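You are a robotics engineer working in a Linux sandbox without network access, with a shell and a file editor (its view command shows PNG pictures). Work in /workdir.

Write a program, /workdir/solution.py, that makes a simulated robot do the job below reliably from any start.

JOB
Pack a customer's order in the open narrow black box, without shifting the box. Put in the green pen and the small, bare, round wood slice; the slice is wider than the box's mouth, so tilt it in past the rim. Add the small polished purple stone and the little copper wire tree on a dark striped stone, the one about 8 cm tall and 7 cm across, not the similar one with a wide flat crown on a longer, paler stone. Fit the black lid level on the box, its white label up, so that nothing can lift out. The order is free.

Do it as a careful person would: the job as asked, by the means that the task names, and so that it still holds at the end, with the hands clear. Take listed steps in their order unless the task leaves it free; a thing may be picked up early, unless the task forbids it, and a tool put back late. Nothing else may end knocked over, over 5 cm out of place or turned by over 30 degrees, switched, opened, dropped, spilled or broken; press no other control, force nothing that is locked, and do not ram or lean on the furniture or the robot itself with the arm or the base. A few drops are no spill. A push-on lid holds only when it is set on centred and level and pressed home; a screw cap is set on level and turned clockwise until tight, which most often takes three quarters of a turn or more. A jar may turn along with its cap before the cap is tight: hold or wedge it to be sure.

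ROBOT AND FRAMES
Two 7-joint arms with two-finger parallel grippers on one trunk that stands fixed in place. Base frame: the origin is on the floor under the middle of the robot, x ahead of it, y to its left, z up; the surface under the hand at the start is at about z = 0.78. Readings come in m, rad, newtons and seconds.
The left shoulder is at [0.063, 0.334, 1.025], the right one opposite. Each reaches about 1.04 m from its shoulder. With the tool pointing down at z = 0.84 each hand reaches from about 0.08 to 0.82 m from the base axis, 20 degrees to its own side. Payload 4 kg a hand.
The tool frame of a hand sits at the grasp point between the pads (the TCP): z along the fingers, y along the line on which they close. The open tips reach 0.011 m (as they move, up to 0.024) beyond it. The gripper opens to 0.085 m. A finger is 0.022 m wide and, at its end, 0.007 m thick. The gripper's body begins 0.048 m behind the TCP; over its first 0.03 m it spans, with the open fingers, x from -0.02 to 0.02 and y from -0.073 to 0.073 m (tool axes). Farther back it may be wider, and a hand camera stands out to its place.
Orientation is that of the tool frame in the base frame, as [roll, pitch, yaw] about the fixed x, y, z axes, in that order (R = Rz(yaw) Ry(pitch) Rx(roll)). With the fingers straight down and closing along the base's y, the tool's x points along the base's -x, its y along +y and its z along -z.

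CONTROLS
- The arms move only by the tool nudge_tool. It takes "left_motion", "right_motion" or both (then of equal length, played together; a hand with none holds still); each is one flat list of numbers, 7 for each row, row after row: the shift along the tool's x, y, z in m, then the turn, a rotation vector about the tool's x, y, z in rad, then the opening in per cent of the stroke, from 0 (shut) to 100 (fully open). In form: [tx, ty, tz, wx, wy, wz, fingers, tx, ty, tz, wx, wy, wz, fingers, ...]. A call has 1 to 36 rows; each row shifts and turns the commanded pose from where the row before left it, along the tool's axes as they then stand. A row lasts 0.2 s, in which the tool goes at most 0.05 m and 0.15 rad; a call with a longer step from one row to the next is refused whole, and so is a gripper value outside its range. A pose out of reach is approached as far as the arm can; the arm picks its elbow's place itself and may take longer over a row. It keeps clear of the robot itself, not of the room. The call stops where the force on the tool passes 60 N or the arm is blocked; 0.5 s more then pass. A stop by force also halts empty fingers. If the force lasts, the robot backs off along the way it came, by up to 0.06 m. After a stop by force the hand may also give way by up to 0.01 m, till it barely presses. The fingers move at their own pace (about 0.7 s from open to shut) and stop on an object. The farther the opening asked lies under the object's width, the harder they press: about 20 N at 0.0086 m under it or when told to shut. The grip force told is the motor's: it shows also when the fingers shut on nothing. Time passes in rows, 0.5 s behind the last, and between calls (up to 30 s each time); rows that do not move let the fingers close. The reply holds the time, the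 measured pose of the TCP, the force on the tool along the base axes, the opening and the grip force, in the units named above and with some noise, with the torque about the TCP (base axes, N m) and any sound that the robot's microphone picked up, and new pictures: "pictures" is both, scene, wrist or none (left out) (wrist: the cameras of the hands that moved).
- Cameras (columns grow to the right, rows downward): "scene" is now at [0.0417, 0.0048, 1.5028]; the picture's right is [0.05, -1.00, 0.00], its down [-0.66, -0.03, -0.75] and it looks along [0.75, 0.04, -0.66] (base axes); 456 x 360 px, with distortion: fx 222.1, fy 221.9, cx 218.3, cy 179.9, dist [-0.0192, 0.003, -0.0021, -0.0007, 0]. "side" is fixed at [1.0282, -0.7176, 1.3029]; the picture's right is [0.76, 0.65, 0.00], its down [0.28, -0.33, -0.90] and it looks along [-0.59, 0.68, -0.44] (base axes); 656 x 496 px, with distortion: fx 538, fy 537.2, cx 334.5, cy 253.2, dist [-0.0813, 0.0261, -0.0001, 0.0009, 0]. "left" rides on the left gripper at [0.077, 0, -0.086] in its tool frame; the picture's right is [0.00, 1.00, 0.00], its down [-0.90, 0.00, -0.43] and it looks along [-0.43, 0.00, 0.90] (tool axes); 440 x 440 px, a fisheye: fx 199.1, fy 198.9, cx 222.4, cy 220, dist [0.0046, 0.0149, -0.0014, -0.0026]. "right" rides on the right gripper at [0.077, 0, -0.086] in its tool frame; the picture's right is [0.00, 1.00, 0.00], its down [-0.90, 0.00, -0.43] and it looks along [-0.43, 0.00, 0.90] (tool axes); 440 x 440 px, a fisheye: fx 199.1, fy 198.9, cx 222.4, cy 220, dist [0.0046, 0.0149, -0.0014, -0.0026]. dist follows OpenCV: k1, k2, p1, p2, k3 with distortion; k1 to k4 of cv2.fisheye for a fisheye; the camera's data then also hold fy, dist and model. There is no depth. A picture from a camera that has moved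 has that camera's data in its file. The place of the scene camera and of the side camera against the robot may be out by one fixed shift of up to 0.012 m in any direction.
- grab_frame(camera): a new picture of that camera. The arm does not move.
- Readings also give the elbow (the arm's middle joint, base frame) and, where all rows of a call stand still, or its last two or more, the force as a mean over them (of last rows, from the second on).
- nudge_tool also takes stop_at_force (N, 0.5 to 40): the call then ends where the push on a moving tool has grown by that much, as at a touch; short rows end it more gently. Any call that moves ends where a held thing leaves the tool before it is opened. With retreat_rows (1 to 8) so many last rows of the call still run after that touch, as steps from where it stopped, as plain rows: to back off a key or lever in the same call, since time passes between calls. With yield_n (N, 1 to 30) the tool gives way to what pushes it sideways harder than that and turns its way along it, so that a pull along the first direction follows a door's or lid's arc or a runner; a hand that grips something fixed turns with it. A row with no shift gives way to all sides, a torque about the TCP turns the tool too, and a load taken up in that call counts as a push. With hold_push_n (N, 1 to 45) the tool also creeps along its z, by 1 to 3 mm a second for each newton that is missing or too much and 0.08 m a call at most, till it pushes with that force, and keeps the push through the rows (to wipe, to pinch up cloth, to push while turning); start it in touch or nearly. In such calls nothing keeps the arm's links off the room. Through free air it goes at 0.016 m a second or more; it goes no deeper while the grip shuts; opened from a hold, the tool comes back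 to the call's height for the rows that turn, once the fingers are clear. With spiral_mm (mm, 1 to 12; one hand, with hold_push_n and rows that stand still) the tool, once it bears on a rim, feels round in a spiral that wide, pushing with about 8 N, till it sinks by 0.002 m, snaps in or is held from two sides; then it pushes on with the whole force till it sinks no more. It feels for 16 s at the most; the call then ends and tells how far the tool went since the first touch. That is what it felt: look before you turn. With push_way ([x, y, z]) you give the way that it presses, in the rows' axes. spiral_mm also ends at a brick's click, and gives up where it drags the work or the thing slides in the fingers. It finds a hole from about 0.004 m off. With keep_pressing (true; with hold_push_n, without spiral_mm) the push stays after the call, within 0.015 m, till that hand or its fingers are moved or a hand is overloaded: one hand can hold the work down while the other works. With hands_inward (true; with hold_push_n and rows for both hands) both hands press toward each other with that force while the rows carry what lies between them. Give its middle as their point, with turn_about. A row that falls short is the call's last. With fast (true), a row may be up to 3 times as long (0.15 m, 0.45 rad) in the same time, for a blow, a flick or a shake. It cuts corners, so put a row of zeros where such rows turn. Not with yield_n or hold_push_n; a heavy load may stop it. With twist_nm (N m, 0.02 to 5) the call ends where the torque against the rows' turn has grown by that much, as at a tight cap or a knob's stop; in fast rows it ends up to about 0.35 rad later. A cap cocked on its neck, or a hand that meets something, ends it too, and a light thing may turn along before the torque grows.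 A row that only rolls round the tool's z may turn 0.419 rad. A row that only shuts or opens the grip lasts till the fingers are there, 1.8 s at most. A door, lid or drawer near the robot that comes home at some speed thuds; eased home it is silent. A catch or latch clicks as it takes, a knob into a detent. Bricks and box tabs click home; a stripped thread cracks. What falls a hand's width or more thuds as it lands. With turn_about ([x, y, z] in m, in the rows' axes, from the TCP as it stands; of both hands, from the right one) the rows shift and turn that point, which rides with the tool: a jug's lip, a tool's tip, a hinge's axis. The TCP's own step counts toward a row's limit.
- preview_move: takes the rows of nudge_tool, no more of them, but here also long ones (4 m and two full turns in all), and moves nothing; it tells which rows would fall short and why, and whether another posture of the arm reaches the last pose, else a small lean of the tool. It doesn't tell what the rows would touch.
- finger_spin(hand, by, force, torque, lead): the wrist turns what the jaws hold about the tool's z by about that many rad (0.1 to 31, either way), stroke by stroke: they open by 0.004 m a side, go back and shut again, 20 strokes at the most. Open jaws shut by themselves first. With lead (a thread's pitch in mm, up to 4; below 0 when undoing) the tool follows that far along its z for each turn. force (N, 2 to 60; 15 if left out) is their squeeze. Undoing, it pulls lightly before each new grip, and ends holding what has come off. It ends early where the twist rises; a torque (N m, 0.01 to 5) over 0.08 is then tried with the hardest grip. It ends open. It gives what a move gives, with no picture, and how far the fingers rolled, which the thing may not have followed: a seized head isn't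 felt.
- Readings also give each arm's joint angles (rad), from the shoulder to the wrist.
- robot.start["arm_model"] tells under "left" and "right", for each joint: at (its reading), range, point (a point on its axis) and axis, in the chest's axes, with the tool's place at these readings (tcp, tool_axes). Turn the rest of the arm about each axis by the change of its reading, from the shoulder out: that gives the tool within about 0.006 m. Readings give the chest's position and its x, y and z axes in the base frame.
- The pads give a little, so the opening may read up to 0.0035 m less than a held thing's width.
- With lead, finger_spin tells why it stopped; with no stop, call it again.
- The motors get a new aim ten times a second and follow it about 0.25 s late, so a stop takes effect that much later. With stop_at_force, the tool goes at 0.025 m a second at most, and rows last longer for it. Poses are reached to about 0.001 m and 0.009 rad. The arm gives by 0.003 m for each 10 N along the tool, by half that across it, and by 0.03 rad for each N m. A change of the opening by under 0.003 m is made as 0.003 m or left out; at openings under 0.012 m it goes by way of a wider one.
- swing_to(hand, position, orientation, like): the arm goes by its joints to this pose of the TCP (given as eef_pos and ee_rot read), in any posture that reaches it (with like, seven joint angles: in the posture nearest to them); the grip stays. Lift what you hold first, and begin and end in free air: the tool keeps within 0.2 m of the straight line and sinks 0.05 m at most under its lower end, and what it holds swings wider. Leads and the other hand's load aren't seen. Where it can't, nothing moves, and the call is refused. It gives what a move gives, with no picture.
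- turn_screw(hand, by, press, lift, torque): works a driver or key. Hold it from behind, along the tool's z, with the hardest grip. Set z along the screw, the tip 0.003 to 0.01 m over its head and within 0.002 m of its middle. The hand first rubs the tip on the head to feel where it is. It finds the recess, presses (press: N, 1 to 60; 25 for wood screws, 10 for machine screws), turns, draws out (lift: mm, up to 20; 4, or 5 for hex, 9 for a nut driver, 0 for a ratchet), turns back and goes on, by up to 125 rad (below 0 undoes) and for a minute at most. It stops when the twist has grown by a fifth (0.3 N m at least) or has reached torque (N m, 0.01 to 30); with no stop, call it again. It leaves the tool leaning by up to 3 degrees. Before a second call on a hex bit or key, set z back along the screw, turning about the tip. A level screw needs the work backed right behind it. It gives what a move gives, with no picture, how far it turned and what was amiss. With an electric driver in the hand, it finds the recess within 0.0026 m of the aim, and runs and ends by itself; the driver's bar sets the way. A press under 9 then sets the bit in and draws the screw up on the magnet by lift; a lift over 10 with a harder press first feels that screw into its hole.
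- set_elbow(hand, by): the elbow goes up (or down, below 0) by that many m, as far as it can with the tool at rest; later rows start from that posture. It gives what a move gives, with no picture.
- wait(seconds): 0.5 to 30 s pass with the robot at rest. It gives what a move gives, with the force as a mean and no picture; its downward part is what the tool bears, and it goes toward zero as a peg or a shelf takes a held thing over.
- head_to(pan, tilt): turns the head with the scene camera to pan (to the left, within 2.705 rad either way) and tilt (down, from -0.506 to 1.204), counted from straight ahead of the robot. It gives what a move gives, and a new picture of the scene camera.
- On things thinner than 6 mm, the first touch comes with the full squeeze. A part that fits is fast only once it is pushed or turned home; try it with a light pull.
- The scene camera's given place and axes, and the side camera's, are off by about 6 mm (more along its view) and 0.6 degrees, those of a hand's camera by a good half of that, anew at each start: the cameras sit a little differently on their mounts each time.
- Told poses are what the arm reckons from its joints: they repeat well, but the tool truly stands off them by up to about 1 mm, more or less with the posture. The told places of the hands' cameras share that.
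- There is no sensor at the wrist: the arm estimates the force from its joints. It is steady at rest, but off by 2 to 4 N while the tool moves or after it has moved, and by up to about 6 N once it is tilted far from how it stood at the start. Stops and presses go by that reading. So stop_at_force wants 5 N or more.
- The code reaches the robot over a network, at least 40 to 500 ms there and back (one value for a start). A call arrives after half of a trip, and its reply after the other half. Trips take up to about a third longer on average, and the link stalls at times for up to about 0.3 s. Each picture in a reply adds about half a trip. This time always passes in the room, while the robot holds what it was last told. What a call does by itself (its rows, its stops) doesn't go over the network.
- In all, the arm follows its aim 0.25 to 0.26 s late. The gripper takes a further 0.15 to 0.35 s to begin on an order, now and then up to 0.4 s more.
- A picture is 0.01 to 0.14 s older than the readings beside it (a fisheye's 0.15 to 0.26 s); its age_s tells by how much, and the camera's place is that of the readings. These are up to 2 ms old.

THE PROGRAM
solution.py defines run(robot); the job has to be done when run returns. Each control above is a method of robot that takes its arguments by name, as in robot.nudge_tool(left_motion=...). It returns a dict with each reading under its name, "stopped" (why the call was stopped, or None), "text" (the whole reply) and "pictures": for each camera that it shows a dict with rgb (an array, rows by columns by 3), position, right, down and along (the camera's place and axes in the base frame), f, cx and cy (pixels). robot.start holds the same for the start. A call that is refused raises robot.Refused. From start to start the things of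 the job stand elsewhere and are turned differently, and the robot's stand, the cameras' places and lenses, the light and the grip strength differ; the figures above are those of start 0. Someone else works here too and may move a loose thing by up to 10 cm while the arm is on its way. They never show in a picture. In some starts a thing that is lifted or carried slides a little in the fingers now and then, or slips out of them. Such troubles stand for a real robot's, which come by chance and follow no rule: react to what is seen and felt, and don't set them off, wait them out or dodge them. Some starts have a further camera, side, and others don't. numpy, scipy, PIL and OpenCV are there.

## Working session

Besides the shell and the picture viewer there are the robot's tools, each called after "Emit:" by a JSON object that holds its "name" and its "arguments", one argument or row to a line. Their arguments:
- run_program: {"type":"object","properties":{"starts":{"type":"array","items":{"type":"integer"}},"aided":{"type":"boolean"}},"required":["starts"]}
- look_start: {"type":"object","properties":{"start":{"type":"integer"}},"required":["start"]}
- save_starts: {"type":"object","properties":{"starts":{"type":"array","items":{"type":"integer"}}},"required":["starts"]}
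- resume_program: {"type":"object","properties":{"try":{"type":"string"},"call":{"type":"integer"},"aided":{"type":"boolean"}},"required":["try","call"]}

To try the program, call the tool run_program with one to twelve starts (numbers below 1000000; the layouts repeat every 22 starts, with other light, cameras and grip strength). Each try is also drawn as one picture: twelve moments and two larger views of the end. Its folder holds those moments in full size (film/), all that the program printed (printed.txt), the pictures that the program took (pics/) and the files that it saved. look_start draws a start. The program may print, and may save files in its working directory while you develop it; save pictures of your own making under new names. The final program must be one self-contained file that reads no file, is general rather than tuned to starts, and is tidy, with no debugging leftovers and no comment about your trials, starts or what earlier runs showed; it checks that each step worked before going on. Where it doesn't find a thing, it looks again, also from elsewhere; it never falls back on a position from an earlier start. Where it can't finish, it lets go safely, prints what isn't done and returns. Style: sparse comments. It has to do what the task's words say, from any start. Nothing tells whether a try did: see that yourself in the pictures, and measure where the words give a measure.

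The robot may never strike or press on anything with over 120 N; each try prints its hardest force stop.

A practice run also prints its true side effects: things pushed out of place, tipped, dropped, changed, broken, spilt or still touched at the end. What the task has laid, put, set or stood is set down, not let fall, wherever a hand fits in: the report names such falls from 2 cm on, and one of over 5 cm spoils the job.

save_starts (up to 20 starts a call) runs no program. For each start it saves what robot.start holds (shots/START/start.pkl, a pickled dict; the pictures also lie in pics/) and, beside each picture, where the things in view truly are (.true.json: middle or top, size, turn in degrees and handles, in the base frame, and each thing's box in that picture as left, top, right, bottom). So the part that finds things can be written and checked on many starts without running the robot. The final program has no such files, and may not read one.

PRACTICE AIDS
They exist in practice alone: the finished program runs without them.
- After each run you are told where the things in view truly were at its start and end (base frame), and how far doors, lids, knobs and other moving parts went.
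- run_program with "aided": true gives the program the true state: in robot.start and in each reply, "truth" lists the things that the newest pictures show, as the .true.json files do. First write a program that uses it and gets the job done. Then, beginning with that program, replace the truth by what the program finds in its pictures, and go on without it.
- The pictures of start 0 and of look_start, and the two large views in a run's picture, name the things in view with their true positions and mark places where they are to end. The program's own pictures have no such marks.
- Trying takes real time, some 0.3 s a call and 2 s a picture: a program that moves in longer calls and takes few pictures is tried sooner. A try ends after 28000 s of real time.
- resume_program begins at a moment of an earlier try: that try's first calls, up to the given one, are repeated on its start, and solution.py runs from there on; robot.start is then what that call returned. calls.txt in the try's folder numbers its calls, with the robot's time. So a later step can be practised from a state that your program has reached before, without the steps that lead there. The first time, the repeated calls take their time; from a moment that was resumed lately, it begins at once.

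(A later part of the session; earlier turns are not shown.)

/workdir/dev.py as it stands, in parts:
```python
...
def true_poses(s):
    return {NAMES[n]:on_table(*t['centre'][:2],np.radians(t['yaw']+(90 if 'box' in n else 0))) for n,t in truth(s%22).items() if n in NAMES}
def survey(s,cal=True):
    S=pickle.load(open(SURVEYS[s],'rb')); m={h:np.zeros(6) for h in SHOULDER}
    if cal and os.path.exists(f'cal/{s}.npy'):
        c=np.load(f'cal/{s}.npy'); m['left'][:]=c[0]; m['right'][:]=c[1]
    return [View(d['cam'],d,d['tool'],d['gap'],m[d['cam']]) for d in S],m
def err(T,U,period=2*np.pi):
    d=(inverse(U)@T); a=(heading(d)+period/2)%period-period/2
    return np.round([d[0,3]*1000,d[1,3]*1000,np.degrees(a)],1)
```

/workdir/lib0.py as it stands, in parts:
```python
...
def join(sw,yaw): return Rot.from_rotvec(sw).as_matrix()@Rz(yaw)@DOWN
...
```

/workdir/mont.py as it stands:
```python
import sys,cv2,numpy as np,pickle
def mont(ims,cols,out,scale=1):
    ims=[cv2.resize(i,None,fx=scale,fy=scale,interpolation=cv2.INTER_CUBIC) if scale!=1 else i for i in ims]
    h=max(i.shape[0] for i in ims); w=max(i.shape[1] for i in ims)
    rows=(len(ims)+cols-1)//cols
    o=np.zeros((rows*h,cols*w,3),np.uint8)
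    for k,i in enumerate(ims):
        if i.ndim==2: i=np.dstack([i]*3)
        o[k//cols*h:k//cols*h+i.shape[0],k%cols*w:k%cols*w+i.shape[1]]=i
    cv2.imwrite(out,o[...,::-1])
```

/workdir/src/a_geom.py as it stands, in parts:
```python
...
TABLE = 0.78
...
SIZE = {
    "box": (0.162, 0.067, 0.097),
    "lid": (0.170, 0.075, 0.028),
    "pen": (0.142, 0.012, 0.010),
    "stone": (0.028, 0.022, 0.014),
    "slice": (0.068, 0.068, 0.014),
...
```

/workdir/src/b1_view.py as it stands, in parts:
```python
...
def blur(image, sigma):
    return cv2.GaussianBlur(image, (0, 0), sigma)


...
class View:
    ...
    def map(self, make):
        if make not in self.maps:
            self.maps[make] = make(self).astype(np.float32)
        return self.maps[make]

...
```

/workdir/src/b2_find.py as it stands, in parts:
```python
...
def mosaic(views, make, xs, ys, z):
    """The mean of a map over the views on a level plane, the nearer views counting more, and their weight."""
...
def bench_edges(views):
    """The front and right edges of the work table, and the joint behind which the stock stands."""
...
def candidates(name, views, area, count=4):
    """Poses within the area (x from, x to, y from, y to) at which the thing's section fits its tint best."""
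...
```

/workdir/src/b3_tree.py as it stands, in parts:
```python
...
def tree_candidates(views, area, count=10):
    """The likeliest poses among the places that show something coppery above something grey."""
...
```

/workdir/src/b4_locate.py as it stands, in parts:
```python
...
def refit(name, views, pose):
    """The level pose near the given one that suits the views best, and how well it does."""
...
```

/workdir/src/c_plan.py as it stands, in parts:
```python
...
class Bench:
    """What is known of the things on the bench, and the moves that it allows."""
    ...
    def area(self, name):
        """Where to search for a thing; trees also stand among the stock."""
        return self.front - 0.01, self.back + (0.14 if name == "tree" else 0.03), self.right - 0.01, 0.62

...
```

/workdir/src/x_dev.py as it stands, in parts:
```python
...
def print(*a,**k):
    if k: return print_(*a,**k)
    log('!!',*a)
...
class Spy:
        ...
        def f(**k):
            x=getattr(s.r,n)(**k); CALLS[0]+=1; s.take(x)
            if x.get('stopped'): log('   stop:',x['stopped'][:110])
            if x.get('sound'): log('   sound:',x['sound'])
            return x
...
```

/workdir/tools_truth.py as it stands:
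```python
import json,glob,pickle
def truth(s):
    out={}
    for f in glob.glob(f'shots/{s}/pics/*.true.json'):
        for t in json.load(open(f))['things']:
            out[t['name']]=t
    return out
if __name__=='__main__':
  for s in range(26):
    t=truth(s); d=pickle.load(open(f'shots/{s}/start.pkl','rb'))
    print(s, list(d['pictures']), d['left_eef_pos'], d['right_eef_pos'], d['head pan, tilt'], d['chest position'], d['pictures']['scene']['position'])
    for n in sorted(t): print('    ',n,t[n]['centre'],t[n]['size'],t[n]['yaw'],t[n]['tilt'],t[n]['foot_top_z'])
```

```bash
cd /workdir && cat src/c_plan.py src/d_move.py
```

```text
# ---------------------------------------------------------------- planning

# pose: the tool in the thing's frame; opening: the gap on the way in; width: the gap that holds it.
Grip = namedtuple("Grip", "pose opening width cost")
# target: where the thing is to be let go, in the box's frame or (for a stop-over) on the table.
Plan = namedtuple("Plan", "cost hand grip target")

PEN_SLOPE = np.radians(26)
SLICE_SLOPE = np.radians(50)
TREE_TURN = np.radians(10)
TREE_CROWN = np.array([0.003, 0.001, 0.0])


def grip_at(point, yaw, width, opening, tips, pitch=0.0, roll=0.0, cost=0.0):
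    """Fingers that close along the y of a frame turned by yaw, their lowest corner at height tips."""
    attitude = turn(z=yaw) @ turn(x=roll) @ turn(y=pitch) @ DOWN
    end = tip_reach(width)
    corners = apply(attitude, [(x, y, 0.006) for x in (-0.011, 0.011) for y in (-width / 2, width / 2)])
    pose = shift(point[0], point[1], tips - corners[:, 2].min()) @ attitude @ shift(z=0.006 - end)
    # The camera sees the load only from the upper side of a leaning hand.
    return [Grip(T, opening, width, cost) for T in (pose, pose @ HALF_TURN) if T[2, 0] > -0.3]


def packing_grips(name):
    grips = []
    if name == "pen":
        for yaw, reach, opening in product((0, np.pi), (0.048, 0.035), (0.035, 0.024)):
            cost = (0.048 - reach) * 60 + (0.035 - opening) * 40
            grips += grip_at((reach * np.cos(yaw), 0), yaw, 0.010, opening, 0.0005, PEN_SLOPE, cost=cost)
    elif name == "stone":
        for yaw, pitch in product(np.radians([0, -20, 20, 90]), np.radians([0, -15, 15, -30, 30])):
            cost = abs(pitch) + 0.6 * abs(yaw)
            grips += grip_at((0, 0), yaw, 0.022 + 0.006 * abs(np.sin(yaw)), 0.045, 0.001, pitch, cost=cost)
    elif name == "slice":
        for yaw, pitch in product(np.radians(np.arange(0, 360, 15)), (SLICE_SLOPE, SLICE_SLOPE - 0.1)):
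            grips += grip_at((0, 0), yaw, 0.068, STROKE, 0.002, pitch, cost=4 * (SLICE_SLOPE - pitch))
    elif name == "tree":
        for pitch in np.radians([0, -8, 8]):
            grips += grip_at(TREE_CROWN, TREE_TURN - np.pi / 2, 0.065, STROKE, 0.046, pitch, cost=5 * abs(pitch))
    else:
        for reach, pitch in product((0, -0.02, 0.02), np.radians([0, -12, 12, -24, 24])):
            grips += grip_at((reach, 0), 0, 0.075, STROKE, 0.008, pitch, cost=3 * abs(pitch) + 40 * abs(reach))
    return grips


def shifting_grips(name):
    grips = []
    pitches = np.radians([0, -15, 15, -30, 30])
    if name == "pen":
        for reach, pitch, roll in product((0, -0.025, 0.025), pitches, np.radians([0, -12, 12])):
            grips += grip_at((reach, 0), 0, 0.010, 0.03, 0.0005, pitch, roll, abs(pitch) + 3 * abs(roll) + 20 * abs(reach))
    elif name == "slice":
        for yaw, pitch in product(np.radians(np.arange(0, 180, 15)), pitches):
            grips += grip_at((0, 0), yaw, 0.068, STROKE, 0.002, pitch, cost=abs(pitch))
    elif name == "tree":
        for pitch, roll in product(pitches, np.radians([0, 12, 22, 28])):
            grips += grip_at((-0.007, -0.006), TREE_TURN, 0.045, 0.07, 0.038, pitch, roll, abs(pitch) + abs(roll) + 0.3)
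        for pitch in pitches:
            grips += grip_at(TREE_CROWN, TREE_TURN - np.pi / 2, 0.065, STROKE, 0.046, pitch, cost=abs(pitch))
    else:
        grips = packing_grips(name)
    return grips


def packing_attitudes(name, grip, end):
    """Ways to hold the tool over the box, in its frame, each with a cost. The slice goes to the given end."""
    along = [turn(z=yaw) @ DOWN for yaw in (np.pi / 2, -np.pi / 2)]
    if name == "pen":
        ways = [turn(z=yaw + skew) @ DOWN for yaw in (0, np.pi) for skew in (-0.15, 0.15)]
        return [(T, 0.0 if (T @ inverse(grip.pose))[0, 3] * end < 0 else 0.5) for T in ways]
    if name == "stone":
        return [(turn(y=-end * lean) @ T, 2 * (0.35 - lean)) for T in along for lean in (0.35, 0.2, 0.0)]
    if name == "slice":
        return [(turn(y=-end * lean) @ T, 5 * (0.35 - lean)) for T in along for lean in (0.35, 0.2, 0.0)]
    if name == "tree":
        return [(turn(z=np.pi * (end < 0) - TREE_TURN) @ attitude_of(grip.pose), 0.0)]
    return [(T @ attitude_of(grip.pose), 0.0) for T in (np.eye(4), HALF_TURN)]


def way_in(name, held, width, attitude, end):
    """Tool poses in the box's frame, from above the rim down to where the thing meets the floor."""
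    load = apply(attitude @ held, thing_points(name))
    body = apply(attitude, hand_points(round(width + 0.005, 3)))
    middle = (load.min(0) + load.max(0)) / 2
    top = max(RIM + 0.012 - load[:, 2].min(), RIM + 0.012 - body[:, 2].min())
    if name == "lid":
        bottom = RIM + 0.002 - SIZE["lid"][2] - load[:, 2].min()
        return [shift(-middle[0], -middle[1], z) @ attitude for z in (top, bottom)]
    if name == "pen":
        low_end = load[load[:, 2].argmin(), 0]
        x = np.sign(low_end) * (INNER[0] - 0.009) - low_end
        return [shift(x, 0, z) @ attitude for z in (top, RIM - 0.017)]
    bottom = FLOOR - min(load[:, 2].min(), body[:, 2].min())
    wanted = (-end if name == "tree" else end) * (0.045 if name != "tree" else 0.04) - middle[0]
    if name == "tree":
        bottom += 0.004
        load, middle[1] = load * (0.9, 1, 1), apply(attitude @ held, (0, 0, 0))[1]
    points = np.vstack([load, body])
    poses = []
    for z in np.linspace(top, bottom, 9):
        inside = points[points[:, 2] + min(z, top - 0.03) < RIM + 0.001, 0]
        low, high = -INNER[0] + 0.004 - inside.min(), INNER[0] - 0.004 - inside.max()
        x = np.clip(wanted, low, high) if low < high else (low + high) / 2
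        poses.append(shift(x, -middle[1], z) @ attitude)
    return poses


def lid_way(corner, push):
    """Lid poses in the box's frame: one corner dips past the rim, and the lid is drawn in and levelled from there."""
    pivot = np.array([*corner, 0]) * (0.082, 0.0345, 0)
    seat = LID_TOP - SIZE["lid"][2]
    steps = [(0.004, 0.004, 0.012, 1, 1), (0.004, 0.004, -0.005, 1, 1), (-push, 0.004, -0.005, 1, 1),
             (-push, 0.004, -0.005, 0, 1), (-push / 2, -push, -0.005, 0, 1), (-push / 2, -push, -0.005, 0, 0),
             (0, 0, -0.010, 0, 0), (0, 0, seat - 0.006, 0, 0)]
    return [shift(*pivot + (corner[0] * x, corner[1] * y, RIM + z)) @ turn(x=-0.145 * corner[1] * roll)
            @ turn(y=0.06 * corner[0] * pitch) @ shift(*-pivot) for x, y, z, pitch, roll in steps]


def bulk(name=None, held=None):
    """Points on the hand, open or shut, and on its load."""
    load = [apply(held, thing_points(name))] if name else []
    return np.vstack([hand_points(STROKE), hand_points(0.0)] + load)


class Bench:
    """What is known of the things on the bench, and the moves that it allows."""

    def __init__(self, front, back, right):
        self.front, self.back, self.right = front, back, right
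        self.things = {}
        self.stock = None

    def area(self, name):
        """Where to search for a thing; trees also stand among the stock."""
        return self.front - 0.01, self.back + (0.14 if name == "tree" else 0.03), self.right - 0.01, 0.62

    def stock_top(self, points):
        return TABLE + np.clip(0.115 + 1.2 * (points[:, 0] - self.back - 0.015), 0.115, 0.26)

    def raised(self, T, points):
        """The same pose, lifted until the points pass over everything on the bench."""
        points = apply(T, points)
        return shift(z=max((self.stock_top(points) + 0.01 - points[:, 2]).max(), 0)) @ T

    def room(self, points, ignore):
        return min((distances(name, pose, points).min() for name, pose in self.things.items() if name != ignore), default=1.0)

    def crowding(self, points, ignore):
        """The cost of coming close to other things. The stock is only roughly known, so it is no hard limit."""
        room = self.room(points, ignore)
        gaps = np.maximum(self.stock(points), points[:, 2] - self.stock_top(points))
        if room < 0.002 or points[:, 2].min() < TABLE - 0.002:
            return np.inf
        return 3 * max(1 - room / 0.018, 0) ** 2 + 2 * max(1 - gaps.min() / 0.015, 0) ** 2

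    def grip_cost(self, hand, name, pose, grip):
        T = pose @ grip.pose
        cost = grip.cost + strain(hand, T)
        if cost < np.inf:
            cost += strain(hand, self.raised(T, bulk(name, inverse(grip.pose))))
        if cost < np.inf:
            cost += self.crowding(apply(T, np.vstack([hand_points(grip.opening), hand_points(round(grip.width, 3))])), name)
        return cost

    def packing_cost(self, hand, name, grip, attitude, end):
        box = self.things["box"]
        way = way_in(name, inverse(grip.pose), grip.width, attitude, end)
        cost = strain(hand, box @ way[0]) + strain(hand, box @ way[-1])
        if cost < np.inf:
            cost += self.crowding(apply(box @ way[-1], hand_points(round(grip.width, 3))), "box")
        return cost

    def packing_plan(self, name, end, pose=None):
        pose = self.things[name] if pose is None else pose
        best = None
        for hand in SHOULDER:
            picks = [(self.grip_cost(hand, name, pose, grip), grip) for grip in packing_grips(name)]
            for pick, grip in sorted(picks, key=lambda p: p[0]):
                if pick >= (best.cost if best else np.inf):
                    break
                for attitude, extra in packing_attitudes(name, grip, end):
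                    cost = pick + extra + self.packing_cost(hand, name, grip, attitude, end)
                    if cost < (best.cost if best else np.inf):
                        best = Plan(cost, hand, grip, attitude)
        return best

    def free_spots(self, name):
        """Poses on the open bench for a stop-over, the most roomy and nearest to the middle first."""
        half = SIZE[name][0] / 2
        spots = []
        yaws = (0.0,) if name == "slice" else np.radians(np.arange(0, 360 if name == "tree" else 180, 45))
        for x, y, yaw in product(np.arange(self.front + 0.05, self.back - 0.06, 0.03), np.arange(-0.3, 0.5, 0.04), yaws):
            pose = on_table(x, y, yaw)
            points = apply(pose, thing_points(name))
            room = min(self.room(points, name), self.back - points[:, 0].max(), 2.5 * (points[:, 0].min() - self.front),
                       y - half - self.right)
            if room > 0.025:
                spots.append((abs(y - self.things["box"][1, 3] / 2) - 6 * min(room, 0.07), pose))
        return [pose for _, pose in sorted(spots, key=lambda s: s[0])]

    def shifting_plan(self, name, end):
        """A move to a spot on the bench from which the thing can then be packed."""
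        grips = shifting_grips(name)
        picks = [(self.grip_cost(hand, name, self.things[name], grip), hand, grip) for hand in SHOULDER for grip in grips]
        picks = sorted((p for p in picks if p[0] < np.inf), key=lambda p: p[0])[:8]
        best, tried = None, 0
        for spot in self.free_spots(name)[:120] if picks else ():
            cost, hand, grip = min(((c + self.grip_cost(h, name, spot, g), h, g) for c, h, g in picks), key=lambda p: p[0])
            if cost >= (best.cost if best else np.inf):
                continue
            onward = self.packing_plan(name, end, spot)
            if onward and cost + onward.cost < (best.cost if best else np.inf):
                best = Plan(cost + onward.cost, hand, grip, spot)
            tried += 1
            if best and tried >= 16:
                break
        return best


# ---------------------------------------------------------------- moving

class Trouble(Exception):
    """A step did not work out; the caller looks again and tries anew."""


class Arms:
    def __init__(self, robot):
        self.robot = robot
        self.state = robot.start
        self.opening = {hand: STROKE for hand in SHOULDER}

    def pose(self, hand):
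        T = shift(*self.state[hand + "_eef_pos"])
        T[:3, :3] = Rotation.from_euler("xyz", self.state[hand + "_ee_rot"]).as_matrix()
        return T

    def gap(self, hand):
        return self.state[hand + "_finger_gap"]

    def path(self, hand, goals, step, spin):
        """Evenly spaced poses through the goals, turning the way that the wrist's end stops allow."""
        poses = [self.pose(hand)]
        roll = np.pi + OUTWARD[hand] * self.state[hand + "_joint angles"][6]
        for goal in goals:
            a, b = poses[-1][:3, 3], goal[:3, 3]
            (lean_a, yaw_a), (lean_b, yaw_b) = lean_and_yaw(poses[-1]), lean_and_yaw(goal)
            swing = wrap(yaw_b - yaw_a)

            def at(t):
                return tool_pose(a + (b - a) * t, lean_a + (lean_b - lean_a) * t, yaw_a + swing * t)

            rolls = [posture(hand, at(t))[2] for t in np.linspace(0, 1, 12)]
            reached = roll + np.unwrap(rolls)[-1] - rolls[0]
            if abs(swing) > 0.25 or np.linalg.norm(b - a) > 0.16:
                laps = np.round((reached - rolls[-1]) / (2 * np.pi))
                swing, reached = swing + 2 * np.pi * laps, reached - 2 * np.pi * laps
            roll = reached
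            count = max(np.linalg.norm(b - a) / step, (abs(swing) + np.linalg.norm(lean_b - lean_a)) / spin, 1)
            poses += [at(t) for t in np.linspace(0, 1, int(np.ceil(count)) + 1)[1:]]
        return poses

    def rows(self, hand, poses):
        steps = [inverse(a) @ b for a, b in zip(poses, poses[1:])]
        fingers = float(np.clip(100 * self.opening[hand] / STROKE, 0, 100))
        return [[*S[:3, 3], *Rotation.from_matrix(S[:3, :3]).as_rotvec(), fingers] for S in steps]

    def play(self, paths, **options):
        """Runs the paths of one or both hands together. Returns why the robot stopped early, or None."""
        count = max(len(poses) for poses in paths.values())
        rows = {hand: self.rows(hand, poses + poses[-1:] * (count - len(poses))) for hand, poses in paths.items()}
        for first in range(0, count - 1, 36):
            motions = {hand + "_motion": [float(v) for row in r[first:first + 36] for v in row] for hand, r in rows.items()}
            self.state = self.robot.nudge_tool(**motions, **options)
            if self.state["stopped"]:
                break
        return self.state["stopped"]

    def miss(self, hand, goal):
        error = inverse(goal) @ self.pose(hand)
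        return np.linalg.norm(error[:3, 3]) + 0.1 * angle_of(error)

    def go(self, goals, step=0.04):
        """Moves one or both hands through free air, each through its list of goals, and lets them settle."""
        for _ in range(2):
            paths = {hand: self.path(hand, poses, step, 0.13) + poses[-1:] * 3 for hand, poses in goals.items()}
            if self.play(paths):
                raise Trouble(self.state["stopped"])
            goals = {hand: poses[-1:] for hand, poses in goals.items() if self.miss(hand, poses[-1]) > 0.006}
            if not goals:
                return
        raise Trouble("a pose was out of reach")

    def feel(self, hand, goals, force=7.0):
        """Moves slowly through the goals until something is touched. Returns whether it was."""
        return bool(self.play({hand: self.path(hand, goals, 0.005, 0.04) + goals[-1:] * 2}, stop_at_force=force))

    def fingers(self, hand, opening):
        self.opening[hand] = min(max(opening, 0.0), STROKE)
        self.play({hand: [self.pose(hand)] * 5})

    def grasp(self, hand, width):
        """Closes gently on a thing of about that width. Returns whether something of the kind is held."""
        for under in (0.004, 0.008):
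            self.fingers(hand, width - under)
            if self.holding(hand):
                return self.gap(hand) < width + 0.009
        return False

    def holding(self, hand):
        return self.state[hand + "_gripper_force"] > 8 and self.gap(hand) > 0.005
```

```bash
cd /workdir && cat src/e_job.py src/x_dev.py dev.py t18.py build.sh
```

```text
# ---------------------------------------------------------------- the job

ORDER = ("pen", "stone", "slice", "tree", "lid")
# Where the left hand stops to look over the bench: x, y, z, yaw and forward lean. The right hand keeps beside it.
STATIONS = [(0.50, 0.47, 1.06, 1.2, 0.0), (0.57, 0.44, 0.98, 1.9, 0.25), (0.46, 0.38, 0.96, 2.6, 0.0),
            (0.58, 0.32, 1.06, 3.3, 0.3), (0.50, 0.27, 0.96, 4.3, 0.0), (0.56, 0.20, 0.97, 4.5, 0.35),
            (0.47, 0.15, 1.04, 3.6, 0.0), (0.57, 0.10, 0.98, 2.6, 0.35), (0.54, 0.04, 0.96, 1.4, 0.35)]


def parked(hand):
    return tool_pose((0.25, 0.52 * OUTWARD[hand], 1.13), np.zeros(3), 1.2 * OUTWARD[hand])


class Job:
    def __init__(self, robot):
        self.robot, self.arms = robot, Arms(robot)
        self.mounts = {hand: np.zeros(6) for hand in SHOULDER}
        self.bench = None
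        self.hand = None
        self.load, self.held = None, None
        self.end = 1
        self.done = set()

    # ---- looking

    def look(self, hand=None):
        hand = hand or self.hand
        picture = self.robot.grab_frame(camera=hand)["pictures"][hand]
        return View(hand, picture, self.arms.pose(hand), self.arms.gap(hand), self.mounts[hand])

    def survey(self, offset=(0.0, 0.0, 0.0)):
        """Looks over the whole bench with both hands and places everything that is still outside the box."""
        self.park()
        views = []
        for *place, yaw, lean in STATIONS:
            self.arms.go({hand: [tool_pose(np.add(place, offset) - (0, 0.46 * (hand == "right"), 0), (0, -lean, 0),
                                           yaw * OUTWARD[hand])] for hand in SHOULDER})
            views += [self.look(hand) for hand in SHOULDER]
        self.park()
        if self.bench is None:
            calibrate(views, self.mounts)
            self.bench = Bench(*bench_edges(views))
        bench = self.bench
        found = {name: locate(name, views, bench.area(name)) for name in SIZE if name not in self.done}
        bench.things = {name: pose for name, pose in found.items() if pose is not None}
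        bench.stock = stock_map(views, bench.back, bench.things)

    def relocate(self, name, views):
        """Brings a thing's pose up to date from fresh views. Returns whether they show it."""
        pose, quality = refit(name, views, self.bench.things[name])
        if quality < ENOUGH[name] + 0.1:
            x, y = self.bench.things[name][:2, 3]
            low_x, high_x, low_y, high_y = self.bench.area(name)
            pose = locate(name, views, (max(x - 0.16, low_x), min(x + 0.16, high_x), max(y - 0.16, low_y), min(y + 0.16, high_y)))
        if pose is not None:
            self.bench.things[name] = pose
        return pose is not None

    def confirm(self, name, views):
        known = self.bench.things[name]
        if not self.relocate(name, views):
            del self.bench.things[name]
            raise Trouble(f"the {name} is not where it was")
        change = inverse(known) @ self.bench.things[name]
        if np.linalg.norm(change[:3, 3]) > 0.008 or angle_of(change) > (0.6 if name == "stone" else 0.2):
            raise Trouble(f"the {name} has moved")

    def check_load(self):
        """Measures how the load sits in the fingers now."""
        if not self.arms.holding(self.hand):
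            raise Trouble(f"the {self.load} left the fingers")
        view = self.look()
        held = self.held if self.load == "stone" else in_hand(self.load, view, self.held)
        if held is None:
            raise Trouble(f"the {self.load} has slid in the fingers")
        self.held = held
        return view

    # ---- carrying

    def park(self):
        self.arms.opening = {hand: STROKE for hand in SHOULDER}
        self.arms.go({hand: [parked(hand)] for hand in SHOULDER})
        self.hand = None

    def use(self, hand):
        if self.hand not in (None, hand):
            self.arms.go({self.hand: [parked(self.hand)]})
        self.hand = hand

    def above(self, T):
        return self.bench.raised(T, bulk(self.load, self.held))

    def rise(self):
        self.arms.go({self.hand: [self.above(self.arms.pose(self.hand))]}, step=0.015)

    def travel(self, goal):
        """Goes to the point above the goal at which hand and load clear the bench, clearing it all the way."""
        goal = self.above(goal)
        poses = [self.above(T) for T in self.arms.path(self.hand, [goal], 0.02 if self.load else 0.03, 0.1)[1:]]
        self.arms.go({self.hand: poses}, step=0.045)

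    def lower(self, goals):
        if self.arms.feel(self.hand, goals):
            raise Trouble("something is in the way")

    def pick(self, name, plan):
        arms, hand, grip = self.arms, plan.hand, plan.grip
        self.use(hand)
        arms.opening[hand] = STROKE
        self.travel(self.bench.things[name] @ grip.pose)
        views = [self.look()]
        self.confirm(name, views)
        arms.fingers(hand, grip.opening)
        self.lower([shift(z=0.045) @ self.bench.things[name] @ grip.pose])
        self.confirm(name, [self.look()])
        goal = self.bench.things[name] @ grip.pose
        self.lower([shift(z=0.03) @ goal, shift(z=0.008) @ goal])
        if name in ("pen", "stone"):
            goal = self.feel_table(goal, grip)
        if arms.feel(hand, [goal]) and arms.miss(hand, goal) > 0.003:
            raise Trouble(f"the fingers did not get round the {name}")
        if not arms.grasp(hand, grip.width):
            raise Trouble(f"the fingers missed the {name}")
        self.load, self.held = name, inverse(grip.pose)
        self.rise()
        self.check_load()

    def feel_table(self, goal, grip):
        """Corrects the height of a low grip by touching the table with the open fingers."""
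        open_tips, shut_tips = (apply(goal, hand_points(round(gap, 3)))[:, 2].min() for gap in (grip.opening, grip.width))
        touched = self.arms.feel(self.hand, [shift(z=TABLE - open_tips - 0.005) @ goal], force=6.0)
        error = self.arms.pose(self.hand)[2, 3] - goal[2, 3] + open_tips - TABLE
        if error > 0.004:
            raise Trouble("the fingers landed on something")
        return shift(z=error * touched) @ goal

    def let_go(self, opening):
        self.arms.fingers(self.hand, opening)
        self.load, self.held = None, None

    def set_down(self, spot, opening):
        name, goal = self.load, spot @ inverse(self.held)
        self.travel(goal)
        self.arms.feel(self.hand, [shift(z=0.02) @ goal, shift(z=-0.008) @ goal], force=6.0)
        if self.arms.holding(self.hand):
            x, y = (self.arms.pose(self.hand) @ self.held)[:2, 3]
            self.bench.things[name] = on_table(x, y, heading(spot))
        self.let_go(opening)
        self.rise()

    # ---- packing

    def put_in(self, plan):
        arms, hand, name, things = self.arms, self.hand, self.load, self.bench.things

        def way(aside=0.0):
            slide = attitude_of(self.held @ plan.grip.pose)
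            if angle_of(slide) > 0.3:
                raise Trouble(f"the {name} has turned in the fingers")
            attitude = plan.target @ inverse(slide) if angle_of(slide) > 0.06 else plan.target
            return [things["box"] @ shift(y=aside) @ T for T in way_in(name, self.held, plan.grip.width, attitude, self.end)]

        self.travel(way()[0])
        for aside in (0.0, 0.0025, -0.0025):
            self.confirm("box", [self.check_load()])
            poses = way(aside)
            touched = arms.feel(hand, poses)
            bottom = apply(arms.pose(hand) @ self.held, thing_points(name))[:, 2].min() - TABLE - FLOOR
            back = [T for T in poses[::-1] if T[2, 3] > arms.pose(hand)[2, 3] + 0.002]
            if not touched or bottom < (0.012 if name == "tree" else 0.018):
                break
            arms.feel(hand, back + [self.above(poses[0])], force=25.0)
        else:
            raise Trouble(f"the {name} does not go in")
        self.let_go(arms.gap(hand) + 0.006)
        arms.feel(hand, back + [self.above(poses[0])], force=25.0)
        del things[name]
        if in_box(name, self.look(), things["box"]):
            self.done.add(name)

    def put_on(self, plan):
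        arms, hand, things = self.arms, self.hand, self.bench.things
        turned = turn(z=np.pi * (abs(heading(plan.target @ inverse(plan.grip.pose))) > 1.5))

        def tool(lid):
            return things["box"] @ lid @ turned @ inverse(self.held)

        for corner, push in (((1, 1), 0.001), ((-1, -1), 0.002), ((1, -1), 0.003)):
            # The lid hides what is under it, so the box is measured from beside it.
            views = []
            sides = [self.above(tool(shift(y=y, z=RIM))) for y in (-0.085, 0.085)]
            for T in sorted(sides, key=lambda T: strain(hand, T)):
                if not views or strain(hand, T) < np.inf:
                    self.travel(T)
                    views.append(self.look())
            self.confirm("box", views)
            self.travel(tool(shift(z=RIM)))
            self.check_load()
            arms.feel(hand, [tool(T) for T in lid_way(corner, push)], force=10.0)
            top = apply(arms.pose(hand) @ self.held, (0, 0, SIZE["lid"][2]))[2] - TABLE
            if top < RIM + LID_TOP + 0.003:
                break
            self.rise()
        else:
            raise Trouble("the lid does not go on")
        self.let_go(STROKE)
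        self.rise()
        seated = things["box"] @ shift(z=RIM + LID_TOP - SIZE["lid"][2])
        del things["lid"]
        if refit("lid", [self.look()], seated)[1] > ENOUGH["lid"]:
            self.done.add("lid")

    def advance(self, name):
        """Packs the thing, or first moves it to where it can be gripped for that."""
        direct = self.bench.packing_plan(name, self.end)
        detour = None if direct and direct.cost < 4 else self.bench.shifting_plan(name, self.end)
        if detour and (not direct or detour.cost + 3 < direct.cost):
            self.pick(name, detour)
            self.set_down(detour.target, detour.grip.opening)
        elif direct:
            self.pick(name, direct)
            (self.put_on if name == "lid" else self.put_in)(direct)
        else:
            raise Trouble(f"there is no way to grip the {name}")

    def recover(self):
        """Leaves the hand empty and clear of the bench."""
        if self.hand is None:
            return
        if self.load and self.arms.holding(self.hand):
            name, grip = self.load, Grip(inverse(self.held), min(self.arms.gap(self.hand) + 0.02, STROKE), self.arms.gap(self.hand), 0)
            spots = self.bench.free_spots(name)[:120] + [self.bench.things[name]]
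            self.rise()
            self.set_down(min(spots, key=lambda spot: self.bench.grip_cost(self.hand, name, spot, grip)), grip.opening)
        else:
            if self.load:
                self.bench.things.pop(self.load, None)
            self.let_go(self.arms.gap(self.hand) + 0.012)
            self.rise()

    def choose_end(self):
        def cost(end):
            plans = [self.bench.packing_plan(name, end) for name in ("slice", "tree") if name in self.bench.things]
            return sum(min(plan.cost, 7) if plan else 7 for plan in plans)

        self.end = min((1, -1), key=cost)

    def run(self):
        self.survey()
        for name in ORDER:
            for attempt in range(7):
                try:
                    if name not in self.bench.things or "box" not in self.bench.things:
                        self.survey((-0.02 * (attempt % 3), 0.03 * (attempt % 2), 0.02))
                    elif name not in self.done:
                        if not self.done:
                            self.choose_end()
                        self.advance(name)
                except Trouble as trouble:
                    print(f"{name}: {trouble}")
                    self.recover()
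                if name in self.done:
                    break
        self.park()


def run(robot):
    job = Job(robot)
    job.run()
    missing = [name for name in ORDER if name not in job.done]
    print("Not done: " + ", ".join(missing) if missing else "The order is packed and the lid is on.")


import pickle, traceback, time
NAMES={'black packing box':'box','black packing box lid':'lid','pen':'pen','tumbled amethyst':'stone','small wood slice':'slice','little copper tree':'tree'}
LOG=open('log.txt','w'); SHOTS=[]; TRUTH={}; CALLS=[0]; JOB=[None]
def log(*a): print('%3d'%CALLS[0],*a,file=LOG,flush=True)
print_=print
def print(*a,**k):
    if k: return print_(*a,**k)
    log('!!',*a)
def true_pose(n):
    t=TRUTH[n]; return t
def r1(v): return np.round(np.array(v)*1000,1).tolist()
class Spy:
    def __init__(s,r): s.r=r; s.start=r.start; s.Refused=r.Refused; s.take(r.start)
    def take(s,x):
        for t in x.get('truth') or []:
            if t['name'] in NAMES: TRUTH[NAMES[t['name']]]=dict(t,call=CALLS[0])
    def __getattr__(s,n):
        def f(**k):
            x=getattr(s.r,n)(**k); CALLS[0]+=1; s.take(x)
            if x.get('stopped'): log('   stop:',x['stopped'][:110])
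            if x.get('sound'): log('   sound:',x['sound'])
            return x
        return f
def terr(n,T):
    t=TRUTH.get(n)
    if not t or t['call']<CALLS[0]-1: return ''
    c=apply(inverse(T),t['centre'])-(0,0,SIZE[n][2]/2); per=360 if n in('pen','tree') else 180
    a=(t['yaw']+(90 if n in('box','lid') else 0)-np.degrees(heading(T))+per/2)%per-per/2
    return 'true off %s %.1f° tilt %s/%.0f'%(r1(c),a,t['tilt'],np.degrees(np.arccos(np.clip(T[2,2],-1,1))))
def wrapm(cls,name,after=None,before=None):
    old=getattr(cls,name)
    def new(self,*a,**k):
        if before: before(self,*a,**k)
        x=old(self,*a,**k)
        if after: after(self,x,*a,**k)
        return x
    setattr(cls,name,new)
def a_look(j,v,*a):
    SHOTS.append(dict(v.picture,cam=v.hand,tool=v.tool,gap=v.gap,call=CALLS[0],by=traceback.extract_stack()[-3].name,load=j.load,held=j.held,things=dict(j.bench.things) if j.bench else {},truth={k:t for k,t in TRUTH.items() if t['call']==CALLS[0]},mount=v.mount))
wrapm(Job,'look',a_look)
def a_survey(j,x,*a):
    log('survey',np.round([j.bench.front,j.bench.back,j.bench.right],3),{n:np.round(T[:2,3],3).tolist() for n,T in j.bench.things.items()})
wrapm(Job,'survey',a_survey)
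wrapm(Job,'relocate',lambda j,x,n,v:log('  see',n,x,terr(n,j.bench.things[n])))
wrapm(Job,'pick',before=lambda j,n,p:log('PICK',n,p.hand,'cost %.1f'%p.cost,'via' if p.target[2,3]>0.5 else 'direct','end',j.end,np.round(j.bench.things[n][:2,3],3),'lean %.0f'%np.degrees(np.arccos(-p.grip.pose[2,2])),'w',p.grip.width))
wrapm(Arms,'grasp',lambda a,x,h,w:log('  grasp',x,a.gap(h),a.state[h+'_gripper_force']))
wrapm(Job,'feel_table',lambda j,x,g,gr:log('  table',r1(x[2,3]-g[2,3])))
_fit=fit; LASTQ=[0]
def fit(*a):
    m,q=_fit(*a); LASTQ[0]=q; return m,q
_ih=in_hand
def in_hand(n,v,held):
    x=_ih(n,v,held); c=(0,0,SIZE[n][2]/2)
    if x is None: log('  inhand NONE q %.2f'%LASTQ[0],terr(n,v.tool@held))
    else: log('  inhand q %.2f gap %.4f change'%(LASTQ[0],v.gap),r1(apply(x,c)-apply(held,c)),'%.1f°'%np.degrees(angle_of(inverse(held)@x)),terr(n,v.tool@x))
    return x
def content(j):
    B=j.bench.things.get('box')
    if B is None: return ''
    return ' | '.join('%s %s t%s z%s'%(n,np.round(apply(inverse(B),t['centre'])[:2]*1000).astype(int).tolist(),t['tilt'],t['foot_top_z']) for n,t in TRUTH.items() if t['call']==CALLS[0] and np.linalg.norm(apply(inverse(B),t['centre'])[:2])<0.08)
def b_let(j,o):
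    if j.load: log('  release',j.load,'bottom',r1(apply(j.arms.pose(j.hand)@j.held,thing_points(j.load))[:,2].min()-TABLE),'gap',j.arms.gap(j.hand))
wrapm(Job,'let_go',before=b_let)
wrapm(Job,'put_in',lambda j,x,p:log('  in',sorted(j.done),content(j)))
wrapm(Job,'put_on',lambda j,x,p:log('  on q %.2f'%LASTQ[0],sorted(j.done),content(j)))
_run=run
def run(robot):
    try: _run(Spy(robot))
    except Exception: log(traceback.format_exc()); print_('CRASH')
    finally: pickle.dump(SHOTS,open('log.pkl','wb'))
import pickle,glob,time,os,sys
from mont import mont
for f in ['a_geom','b1_view','b2_find','b3_tree','b4_locate','c_plan']:
    if os.path.exists(f'src/{f}.py'): exec(compile(open(f'src/{f}.py').read(),f'src/{f}.py','exec'))
from tools_truth import truth
NAMES={'black packing box':'box','black packing box lid':'lid','pen':'pen','tumbled amethyst':'stone','small wood slice':'slice','little copper tree':'tree'}
SURVEYS={int(p.split('start')[1][:-8]):p for p in glob.glob('runs/01[34]_start*/log.pkl')}
def true_poses(s):
    return {NAMES[n]:on_table(*t['centre'][:2],np.radians(t['yaw']+(90 if 'box' in n else 0))) for n,t in truth(s%22).items() if n in NAMES}
def survey(s,cal=True):
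    S=pickle.load(open(SURVEYS[s],'rb')); m={h:np.zeros(6) for h in SHOULDER}
    if cal and os.path.exists(f'cal/{s}.npy'):
        c=np.load(f'cal/{s}.npy'); m['left'][:]=c[0]; m['right'][:]=c[1]
    return [View(d['cam'],d,d['tool'],d['gap'],m[d['cam']]) for d in S],m
def err(T,U,period=2*np.pi):
    d=(inverse(U)@T); a=(heading(d)+period/2)%period-period/2
    return np.round([d[0,3]*1000,d[1,3]*1000,np.degrees(a)],1)
from dev import *
ims=[]
for s in sorted(SURVEYS):
    V,m=survey(s); b=Bench(*bench_edges(V)); T=true_poses(s); t0=time.time()
    th={n:locate(n,V,b.area(n)) for n in SIZE}; assert all(np.linalg.norm((th[n]-T[n])[:2,3])<0.005 for n in th),(s,th)
    b.stock=stock_map(V,b.back,th); t1=time.time()
    P=plane(np.arange(b.back+0.15,b.back-0.06,-0.002),np.arange(0.6,-0.55,-0.002),0); ims.append((np.clip(b.stock(P.reshape(-1,3)).reshape(P.shape[:2])/0.04+0.5,0,1)*255).astype(np.uint8))
    for end in (1,-1):
        b.things=dict(th); out=[]
        for n in ('pen','stone','slice','tree','lid'):
            p=b.packing_plan(n,end); q=None if p and p.cost<4 else b.shifting_plan(n,end)
            out.append('%s %s%s'%(n,'%s%.1f'%(p.hand[0],p.cost) if p else '-',' VIA %s%.1f w%.0f'%(q.hand[0],q.cost,q.grip.width*1000) if q else '')); del b.things[n]
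        print(s,end,' | '.join(out),'%.0f+%.0fs'%(t1-t0,time.time()-t1))
mont(ims,3,'v/a.png')
#!/bin/bash
cd /workdir/src
P="a_geom.py b1_view.py b2_find.py b3_tree.py b4_locate.py c_plan.py d_move.py e_job.py"
if [ "$1" = final ]; then cat $P > ../solution.py; else cat $P x_dev.py $1 > ../solution.py; fi
python3 -m py_compile ../solution.py
```

```bash
cd /workdir && cat > t19.py <<'E'
from dev import *
import sys
for s in map(int,sys.argv[1:]):
    V,m=survey(s); b=Bench(*bench_edges(V)); T=true_poses(s)
    out=[]
    for n in SIZE:
        g=tree_candidates(V,b.area(n)) if n=='tree' else candidates(n,V,b.area(n))
        fs=sorted((refit(n,V,x) for x in g),key=lambda f:-f[1])
        right=[q for p,q in fs if np.linalg.norm((p-T[n])[:2,3])<0.005 and (n not in('pen','tree') or abs(err(p,T[n])[2])<10)]
        wrong=[q for p,q in fs if q not in right]
        out.append('%s %.2f/%.2f'%(n,max(right,default=0),max(wrong,default=0)))
    print(s,' | '.join(out),flush=True)
E
(python3 t19.py 0 1 2 3 4 5 > /tmp/a.txt 2>&1 & python3 t19.py 6 7 8 9 10 11 > /tmp/b.txt 2>&1; wait); cat /tmp/a.txt /tmp/b.txt
```

```text
0 box 0.82/0.57 | lid 0.94/0.57 | pen 0.86/0.51 | stone 0.89/0.00 | slice 0.93/0.70 | tree 0.75/0.63
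1 box 0.76/0.49 | lid 0.94/0.54 | pen 0.85/0.47 | stone 0.82/0.00 | slice 0.84/0.68 | tree 0.84/0.56
2 box 0.75/0.52 | lid 0.96/0.61 | pen 0.85/0.72 | stone 0.75/0.00 | slice 0.85/0.67 | tree 0.77/0.59
3 box 0.85/0.52 | lid 0.91/0.58 | pen 0.85/0.51 | stone 0.85/0.00 | slice 0.95/0.36 | tree 0.71/0.65
4 box 0.83/0.47 | lid 0.86/0.51 | pen 0.82/0.45 | stone 0.86/0.00 | slice 0.95/0.35 | tree 0.00/0.54
5 box 0.84/0.44 | lid 0.92/0.56 | pen 0.83/0.50 | stone 0.77/0.00 | slice 0.89/0.37 | tree 0.69/0.65
6 box 0.79/0.48 | lid 0.77/0.44 | pen 0.79/0.44 | stone 0.90/0.00 | slice 0.96/0.70 | tree 0.77/0.53
7 box 0.72/0.42 | lid 0.91/0.54 | pen 0.84/0.48 | stone 0.74/0.00 | slice 0.92/0.68 | tree 0.73/0.64
8 box 0.80/0.38 | lid 0.95/0.54 | pen 0.74/0.46 | stone 0.84/0.00 | slice 0.94/0.39 | tree 0.72/0.62
9 box 0.79/0.43 | lid 0.94/0.58 | pen 0.71/0.46 | stone 0.69/0.00 | slice 0.79/0.66 | tree 0.00/0.52
10 box 0.76/0.40 | lid 0.96/0.57 | pen 0.85/0.49 | stone 0.87/0.00 | slice 0.96/0.74 | tree 0.75/0.70
11 box 0.73/0.22 | lid 0.93/0.58 | pen 0.85/0.53 | stone 0.82/0.00 | slice 0.96/0.37 | tree 0.73/0.63
```

```bash
cd /workdir && cat > t20.py <<'E'
from dev import *
ims=[]
for s in (4,9,0,10):
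    V,m=survey(s); b=Bench(*bench_edges(V)); T=true_poses(s); area=b.area('tree')
    xs, ys = (np.arange(low - 0.02, high + 0.02, 0.004) for low, high in (area[:2], area[2:]))
    crowns, bases = (mosaic(V, tint, xs, ys, TABLE + z)[0] for tint, z in ((copper, 0.062), (grey, 0.018)))
    likely = blur(crowns, 2.5) * (blur(bases, 2.5) + 0.1)
    i=np.argmin(abs(xs-T['tree'][0,3])); j=np.argmin(abs(ys-T['tree'][1,3]))
    print(s,T['tree'][:2,3],likely[i-3:i+4,j-3:j+4].max(),blur(crowns,2.5)[i,j],blur(bases,2.5)[i,j], refit('tree',V,T['tree'])[1])
    L=likely.copy(); o=[]
    for _ in range(16):
        a,c=np.unravel_index(L.argmax(),L.shape); o.append((round(xs[a],2),round(ys[c],2),round(float(L[a,c]),2))); L[max(a-7,0):a+8,max(c-7,0):c+8]=0
    print([tuple(map(float,x)) for x in o])
    rgb=np.dstack([mosaic(V,lambda v,k=k:v.rgb[...,k],xs,ys,TABLE+0.02)[0] for k in range(3)])
    ims+= [cv2.resize(x[::-1,::-1].astype(np.uint8),None,fx=2,fy=2) for x in (rgb,np.dstack([crowns,bases,likely*2]).clip(0,1)*255)]
mont(ims,2,'v/a.png')
for s in range(22): print(s,[ (n,np.round(t['size'],3).tolist()) for n,t in truth(s).items() if any(w in n for w in('slice','pen','coaster','disc','amethyst','stone','round'))])
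E
python3 t20.py
```

```text
4 [0.554 0.038] 0.42235965 0.8980915 0.36231783 0.8003510693626805
[(0.88, -0.31, 0.84), (0.79, 0.4, 0.83), (0.85, 0.64, 0.82), (0.75, 0.21, 0.77), (0.8, -0.34, 0.75), (0.88, -0.28, 0.72), (0.86, -0.37, 0.71), (0.84, 0.31, 0.67), (0.88, -0.11, 0.66), (0.75, 0.15, 0.61), (0.81, 0.45, 0.61), (0.83, 0.28, 0.56), (0.74, 0.64, 0.53), (0.83, 0.4, 0.53), (0.85, -0.32, 0.51), (0.87, -0.4, 0.5)]
9 [0.602 0.028] 0.5335697 0.89504576 0.47535628 0.8131245701413887
[(0.8, 0.35, 0.82), (0.8, -0.39, 0.77), (0.75, 0.16, 0.76), (0.87, -0.34, 0.74), (0.85, 0.58, 0.69), (0.81, 0.39, 0.68), (0.87, -0.38, 0.67), (0.87, -0.46, 0.66), (0.83, 0.26, 0.63), (0.84, -0.15, 0.54), (0.75, 0.1, 0.54), (0.6, 0.02, 0.53), (0.86, -0.42, 0.5), (0.83, 0.23, 0.49), (0.87, -0.16, 0.49), (0.82, 0.31, 0.49)]
0 [ 0.761 -0.004] 0.75384 0.8203842 0.72984177 0.7440126581744827
[(0.87, -0.51, 0.84), (0.75, 0.0, 0.75), (0.8, 0.31, 0.75), (0.75, 0.12, 0.69), (0.8, -0.43, 0.65), (0.86, -0.39, 0.65), (0.83, 0.22, 0.61), (0.69, -0.37, 0.59), (0.85, 0.54, 0.57), (0.77, -0.03, 0.55), (0.87, 0.64, 0.51), (0.87, -0.21, 0.49), (0.84, -0.2, 0.49), (0.84, 0.25, 0.48), (0.81, 0.28, 0.48), (0.87, -0.48, 0.48)]
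10 [0.761 0.046] 0.8564905 0.9301687 0.75322205 0.7526297592916834
[(0.75, 0.05, 0.86), (0.8, 0.36, 0.83), (0.75, 0.16, 0.8), (0.8, -0.39, 0.77), (0.87, -0.34, 0.77), (0.87, -0.37, 0.72), (0.85, 0.58, 0.7), (0.77, 0.02, 0.68), (0.81, 0.39, 0.65), (0.75, 0.1, 0.64), (0.83, 0.26, 0.62), (0.87, -0.46, 0.58), (0.85, -0.15, 0.56), (0.83, 0.23, 0.55), (0.81, 0.32, 0.53), (0.76, 0.62, 0.52)]
0 [('pen', [0.142, 0.012, 0.01]), ('small wood slice', [0.068, 0.068, 0.014]), ('tumbled amethyst', [0.028, 0.022, 0.014])]
1 [('pen', [0.142, 0.012, 0.01]), ('small wood slice', [0.068, 0.068, 0.014]), ('tumbled amethyst', [0.028, 0.022, 0.014])]
2 [('pen', [0.142, 0.012, 0.01]), ('small wood slice', [0.068, 0.068, 0.014]), ('tumbled amethyst', [0.028, 0.022, 0.014])]
3 [('pen', [0.142, 0.012, 0.01]), ('small wood slice', [0.068, 0.068, 0.014]), ('tumbled amethyst', [0.028, 0.022, 0.014])]
4 [('pen', [0.142, 0.012, 0.01]), ('small wood slice', [0.068, 0.068, 0.014]), ('tumbled amethyst', [0.028, 0.022, 0.014])]
5 [('pen', [0.142, 0.012, 0.01]), ('small wood slice', [0.068, 0.068, 0.014]), ('tumbled amethyst', [0.028, 0.022, 0.014])]
6 [('pen', [0.142, 0.012, 0.01]), ('small wood slice', [0.068, 0.068, 0.014]), ('tumbled amethyst', [0.028, 0.022, 0.014])]
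7 [('pen', [0.142, 0.012, 0.01]), ('small wood slice', [0.068, 0.068, 0.014]), ('tumbled amethyst', [0.028, 0.022, 0.014])]
8 [('pen', [0.142, 0.012, 0.01]), ('small wood slice', [0.068, 0.068, 0.014]), ('tumbled amethyst', [0.028, 0.022, 0.014])]
9 [('pen', [0.142, 0.012, 0.01]), ('small wood slice', [0.068, 0.068, 0.014]), ('tumbled amethyst', [0.028, 0.022, 0.014])]
10 [('pen', [0.142, 0.012, 0.01]), ('small wood slice', [0.068, 0.068, 0.014]), ('tumbled amethyst', [0.028, 0.022, 0.014])]
11 [('pen', [0.142, 0.012, 0.01]), ('small wood slice', [0.068, 0.068, 0.014]), ('tumbled amethyst', [0.028, 0.022, 0.014])]
12 [('pen', [0.142, 0.012, 0.01]), ('small wood slice', [0.068, 0.068, 0.014]), ('tumbled amethyst', [0.028, 0.022, 0.014])]
13 [('pen', [0.142, 0.012, 0.01]), ('small wood slice', [0.068, 0.068, 0.014]), ('tumbled amethyst', [0.028, 0.022, 0.014])]
14 [('pen', [0.142, 0.012, 0.01]), ('small wood slice', [0.068, 0.068, 0.014]), ('tumbled amethyst', [0.028, 0.022, 0.014])]
15 [('pen', [0.142, 0.012, 0.01]), ('small wood slice', [0.068, 0.068, 0.014]), ('tumbled amethyst', [0.028, 0.022, 0.014])]
16 [('pen', [0.142, 0.012, 0.01]), ('small wood slice', [0.068, 0.068, 0.014]), ('tumbled amethyst', [0.028, 0.022, 0.014])]
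17 [('pen', [0.142, 0.012, 0.01]), ('small wood slice', [0.068, 0.068, 0.014]), ('tumbled amethyst', [0.028, 0.022, 0.014])]
18 [('pen', [0.142, 0.012, 0.01]), ('small wood slice', [0.068, 0.068, 0.014]), ('tumbled amethyst', [0.028, 0.022, 0.014])]
19 [('pen', [0.142, 0.012, 0.01]), ('small wood slice', [0.068, 0.068, 0.014]), ('tumbled amethyst', [0.028, 0.022, 0.014])]
20 [('pen', [0.142, 0.012, 0.01]), ('small wood slice', [0.068, 0.068, 0.014]), ('tumbled amethyst', [0.028, 0.022, 0.014])]
21 [('pen', [0.142, 0.012, 0.01]), ('small wood slice', [0.068, 0.068, 0.014]), ('tumbled amethyst', [0.028, 0.022, 0.014])]
```

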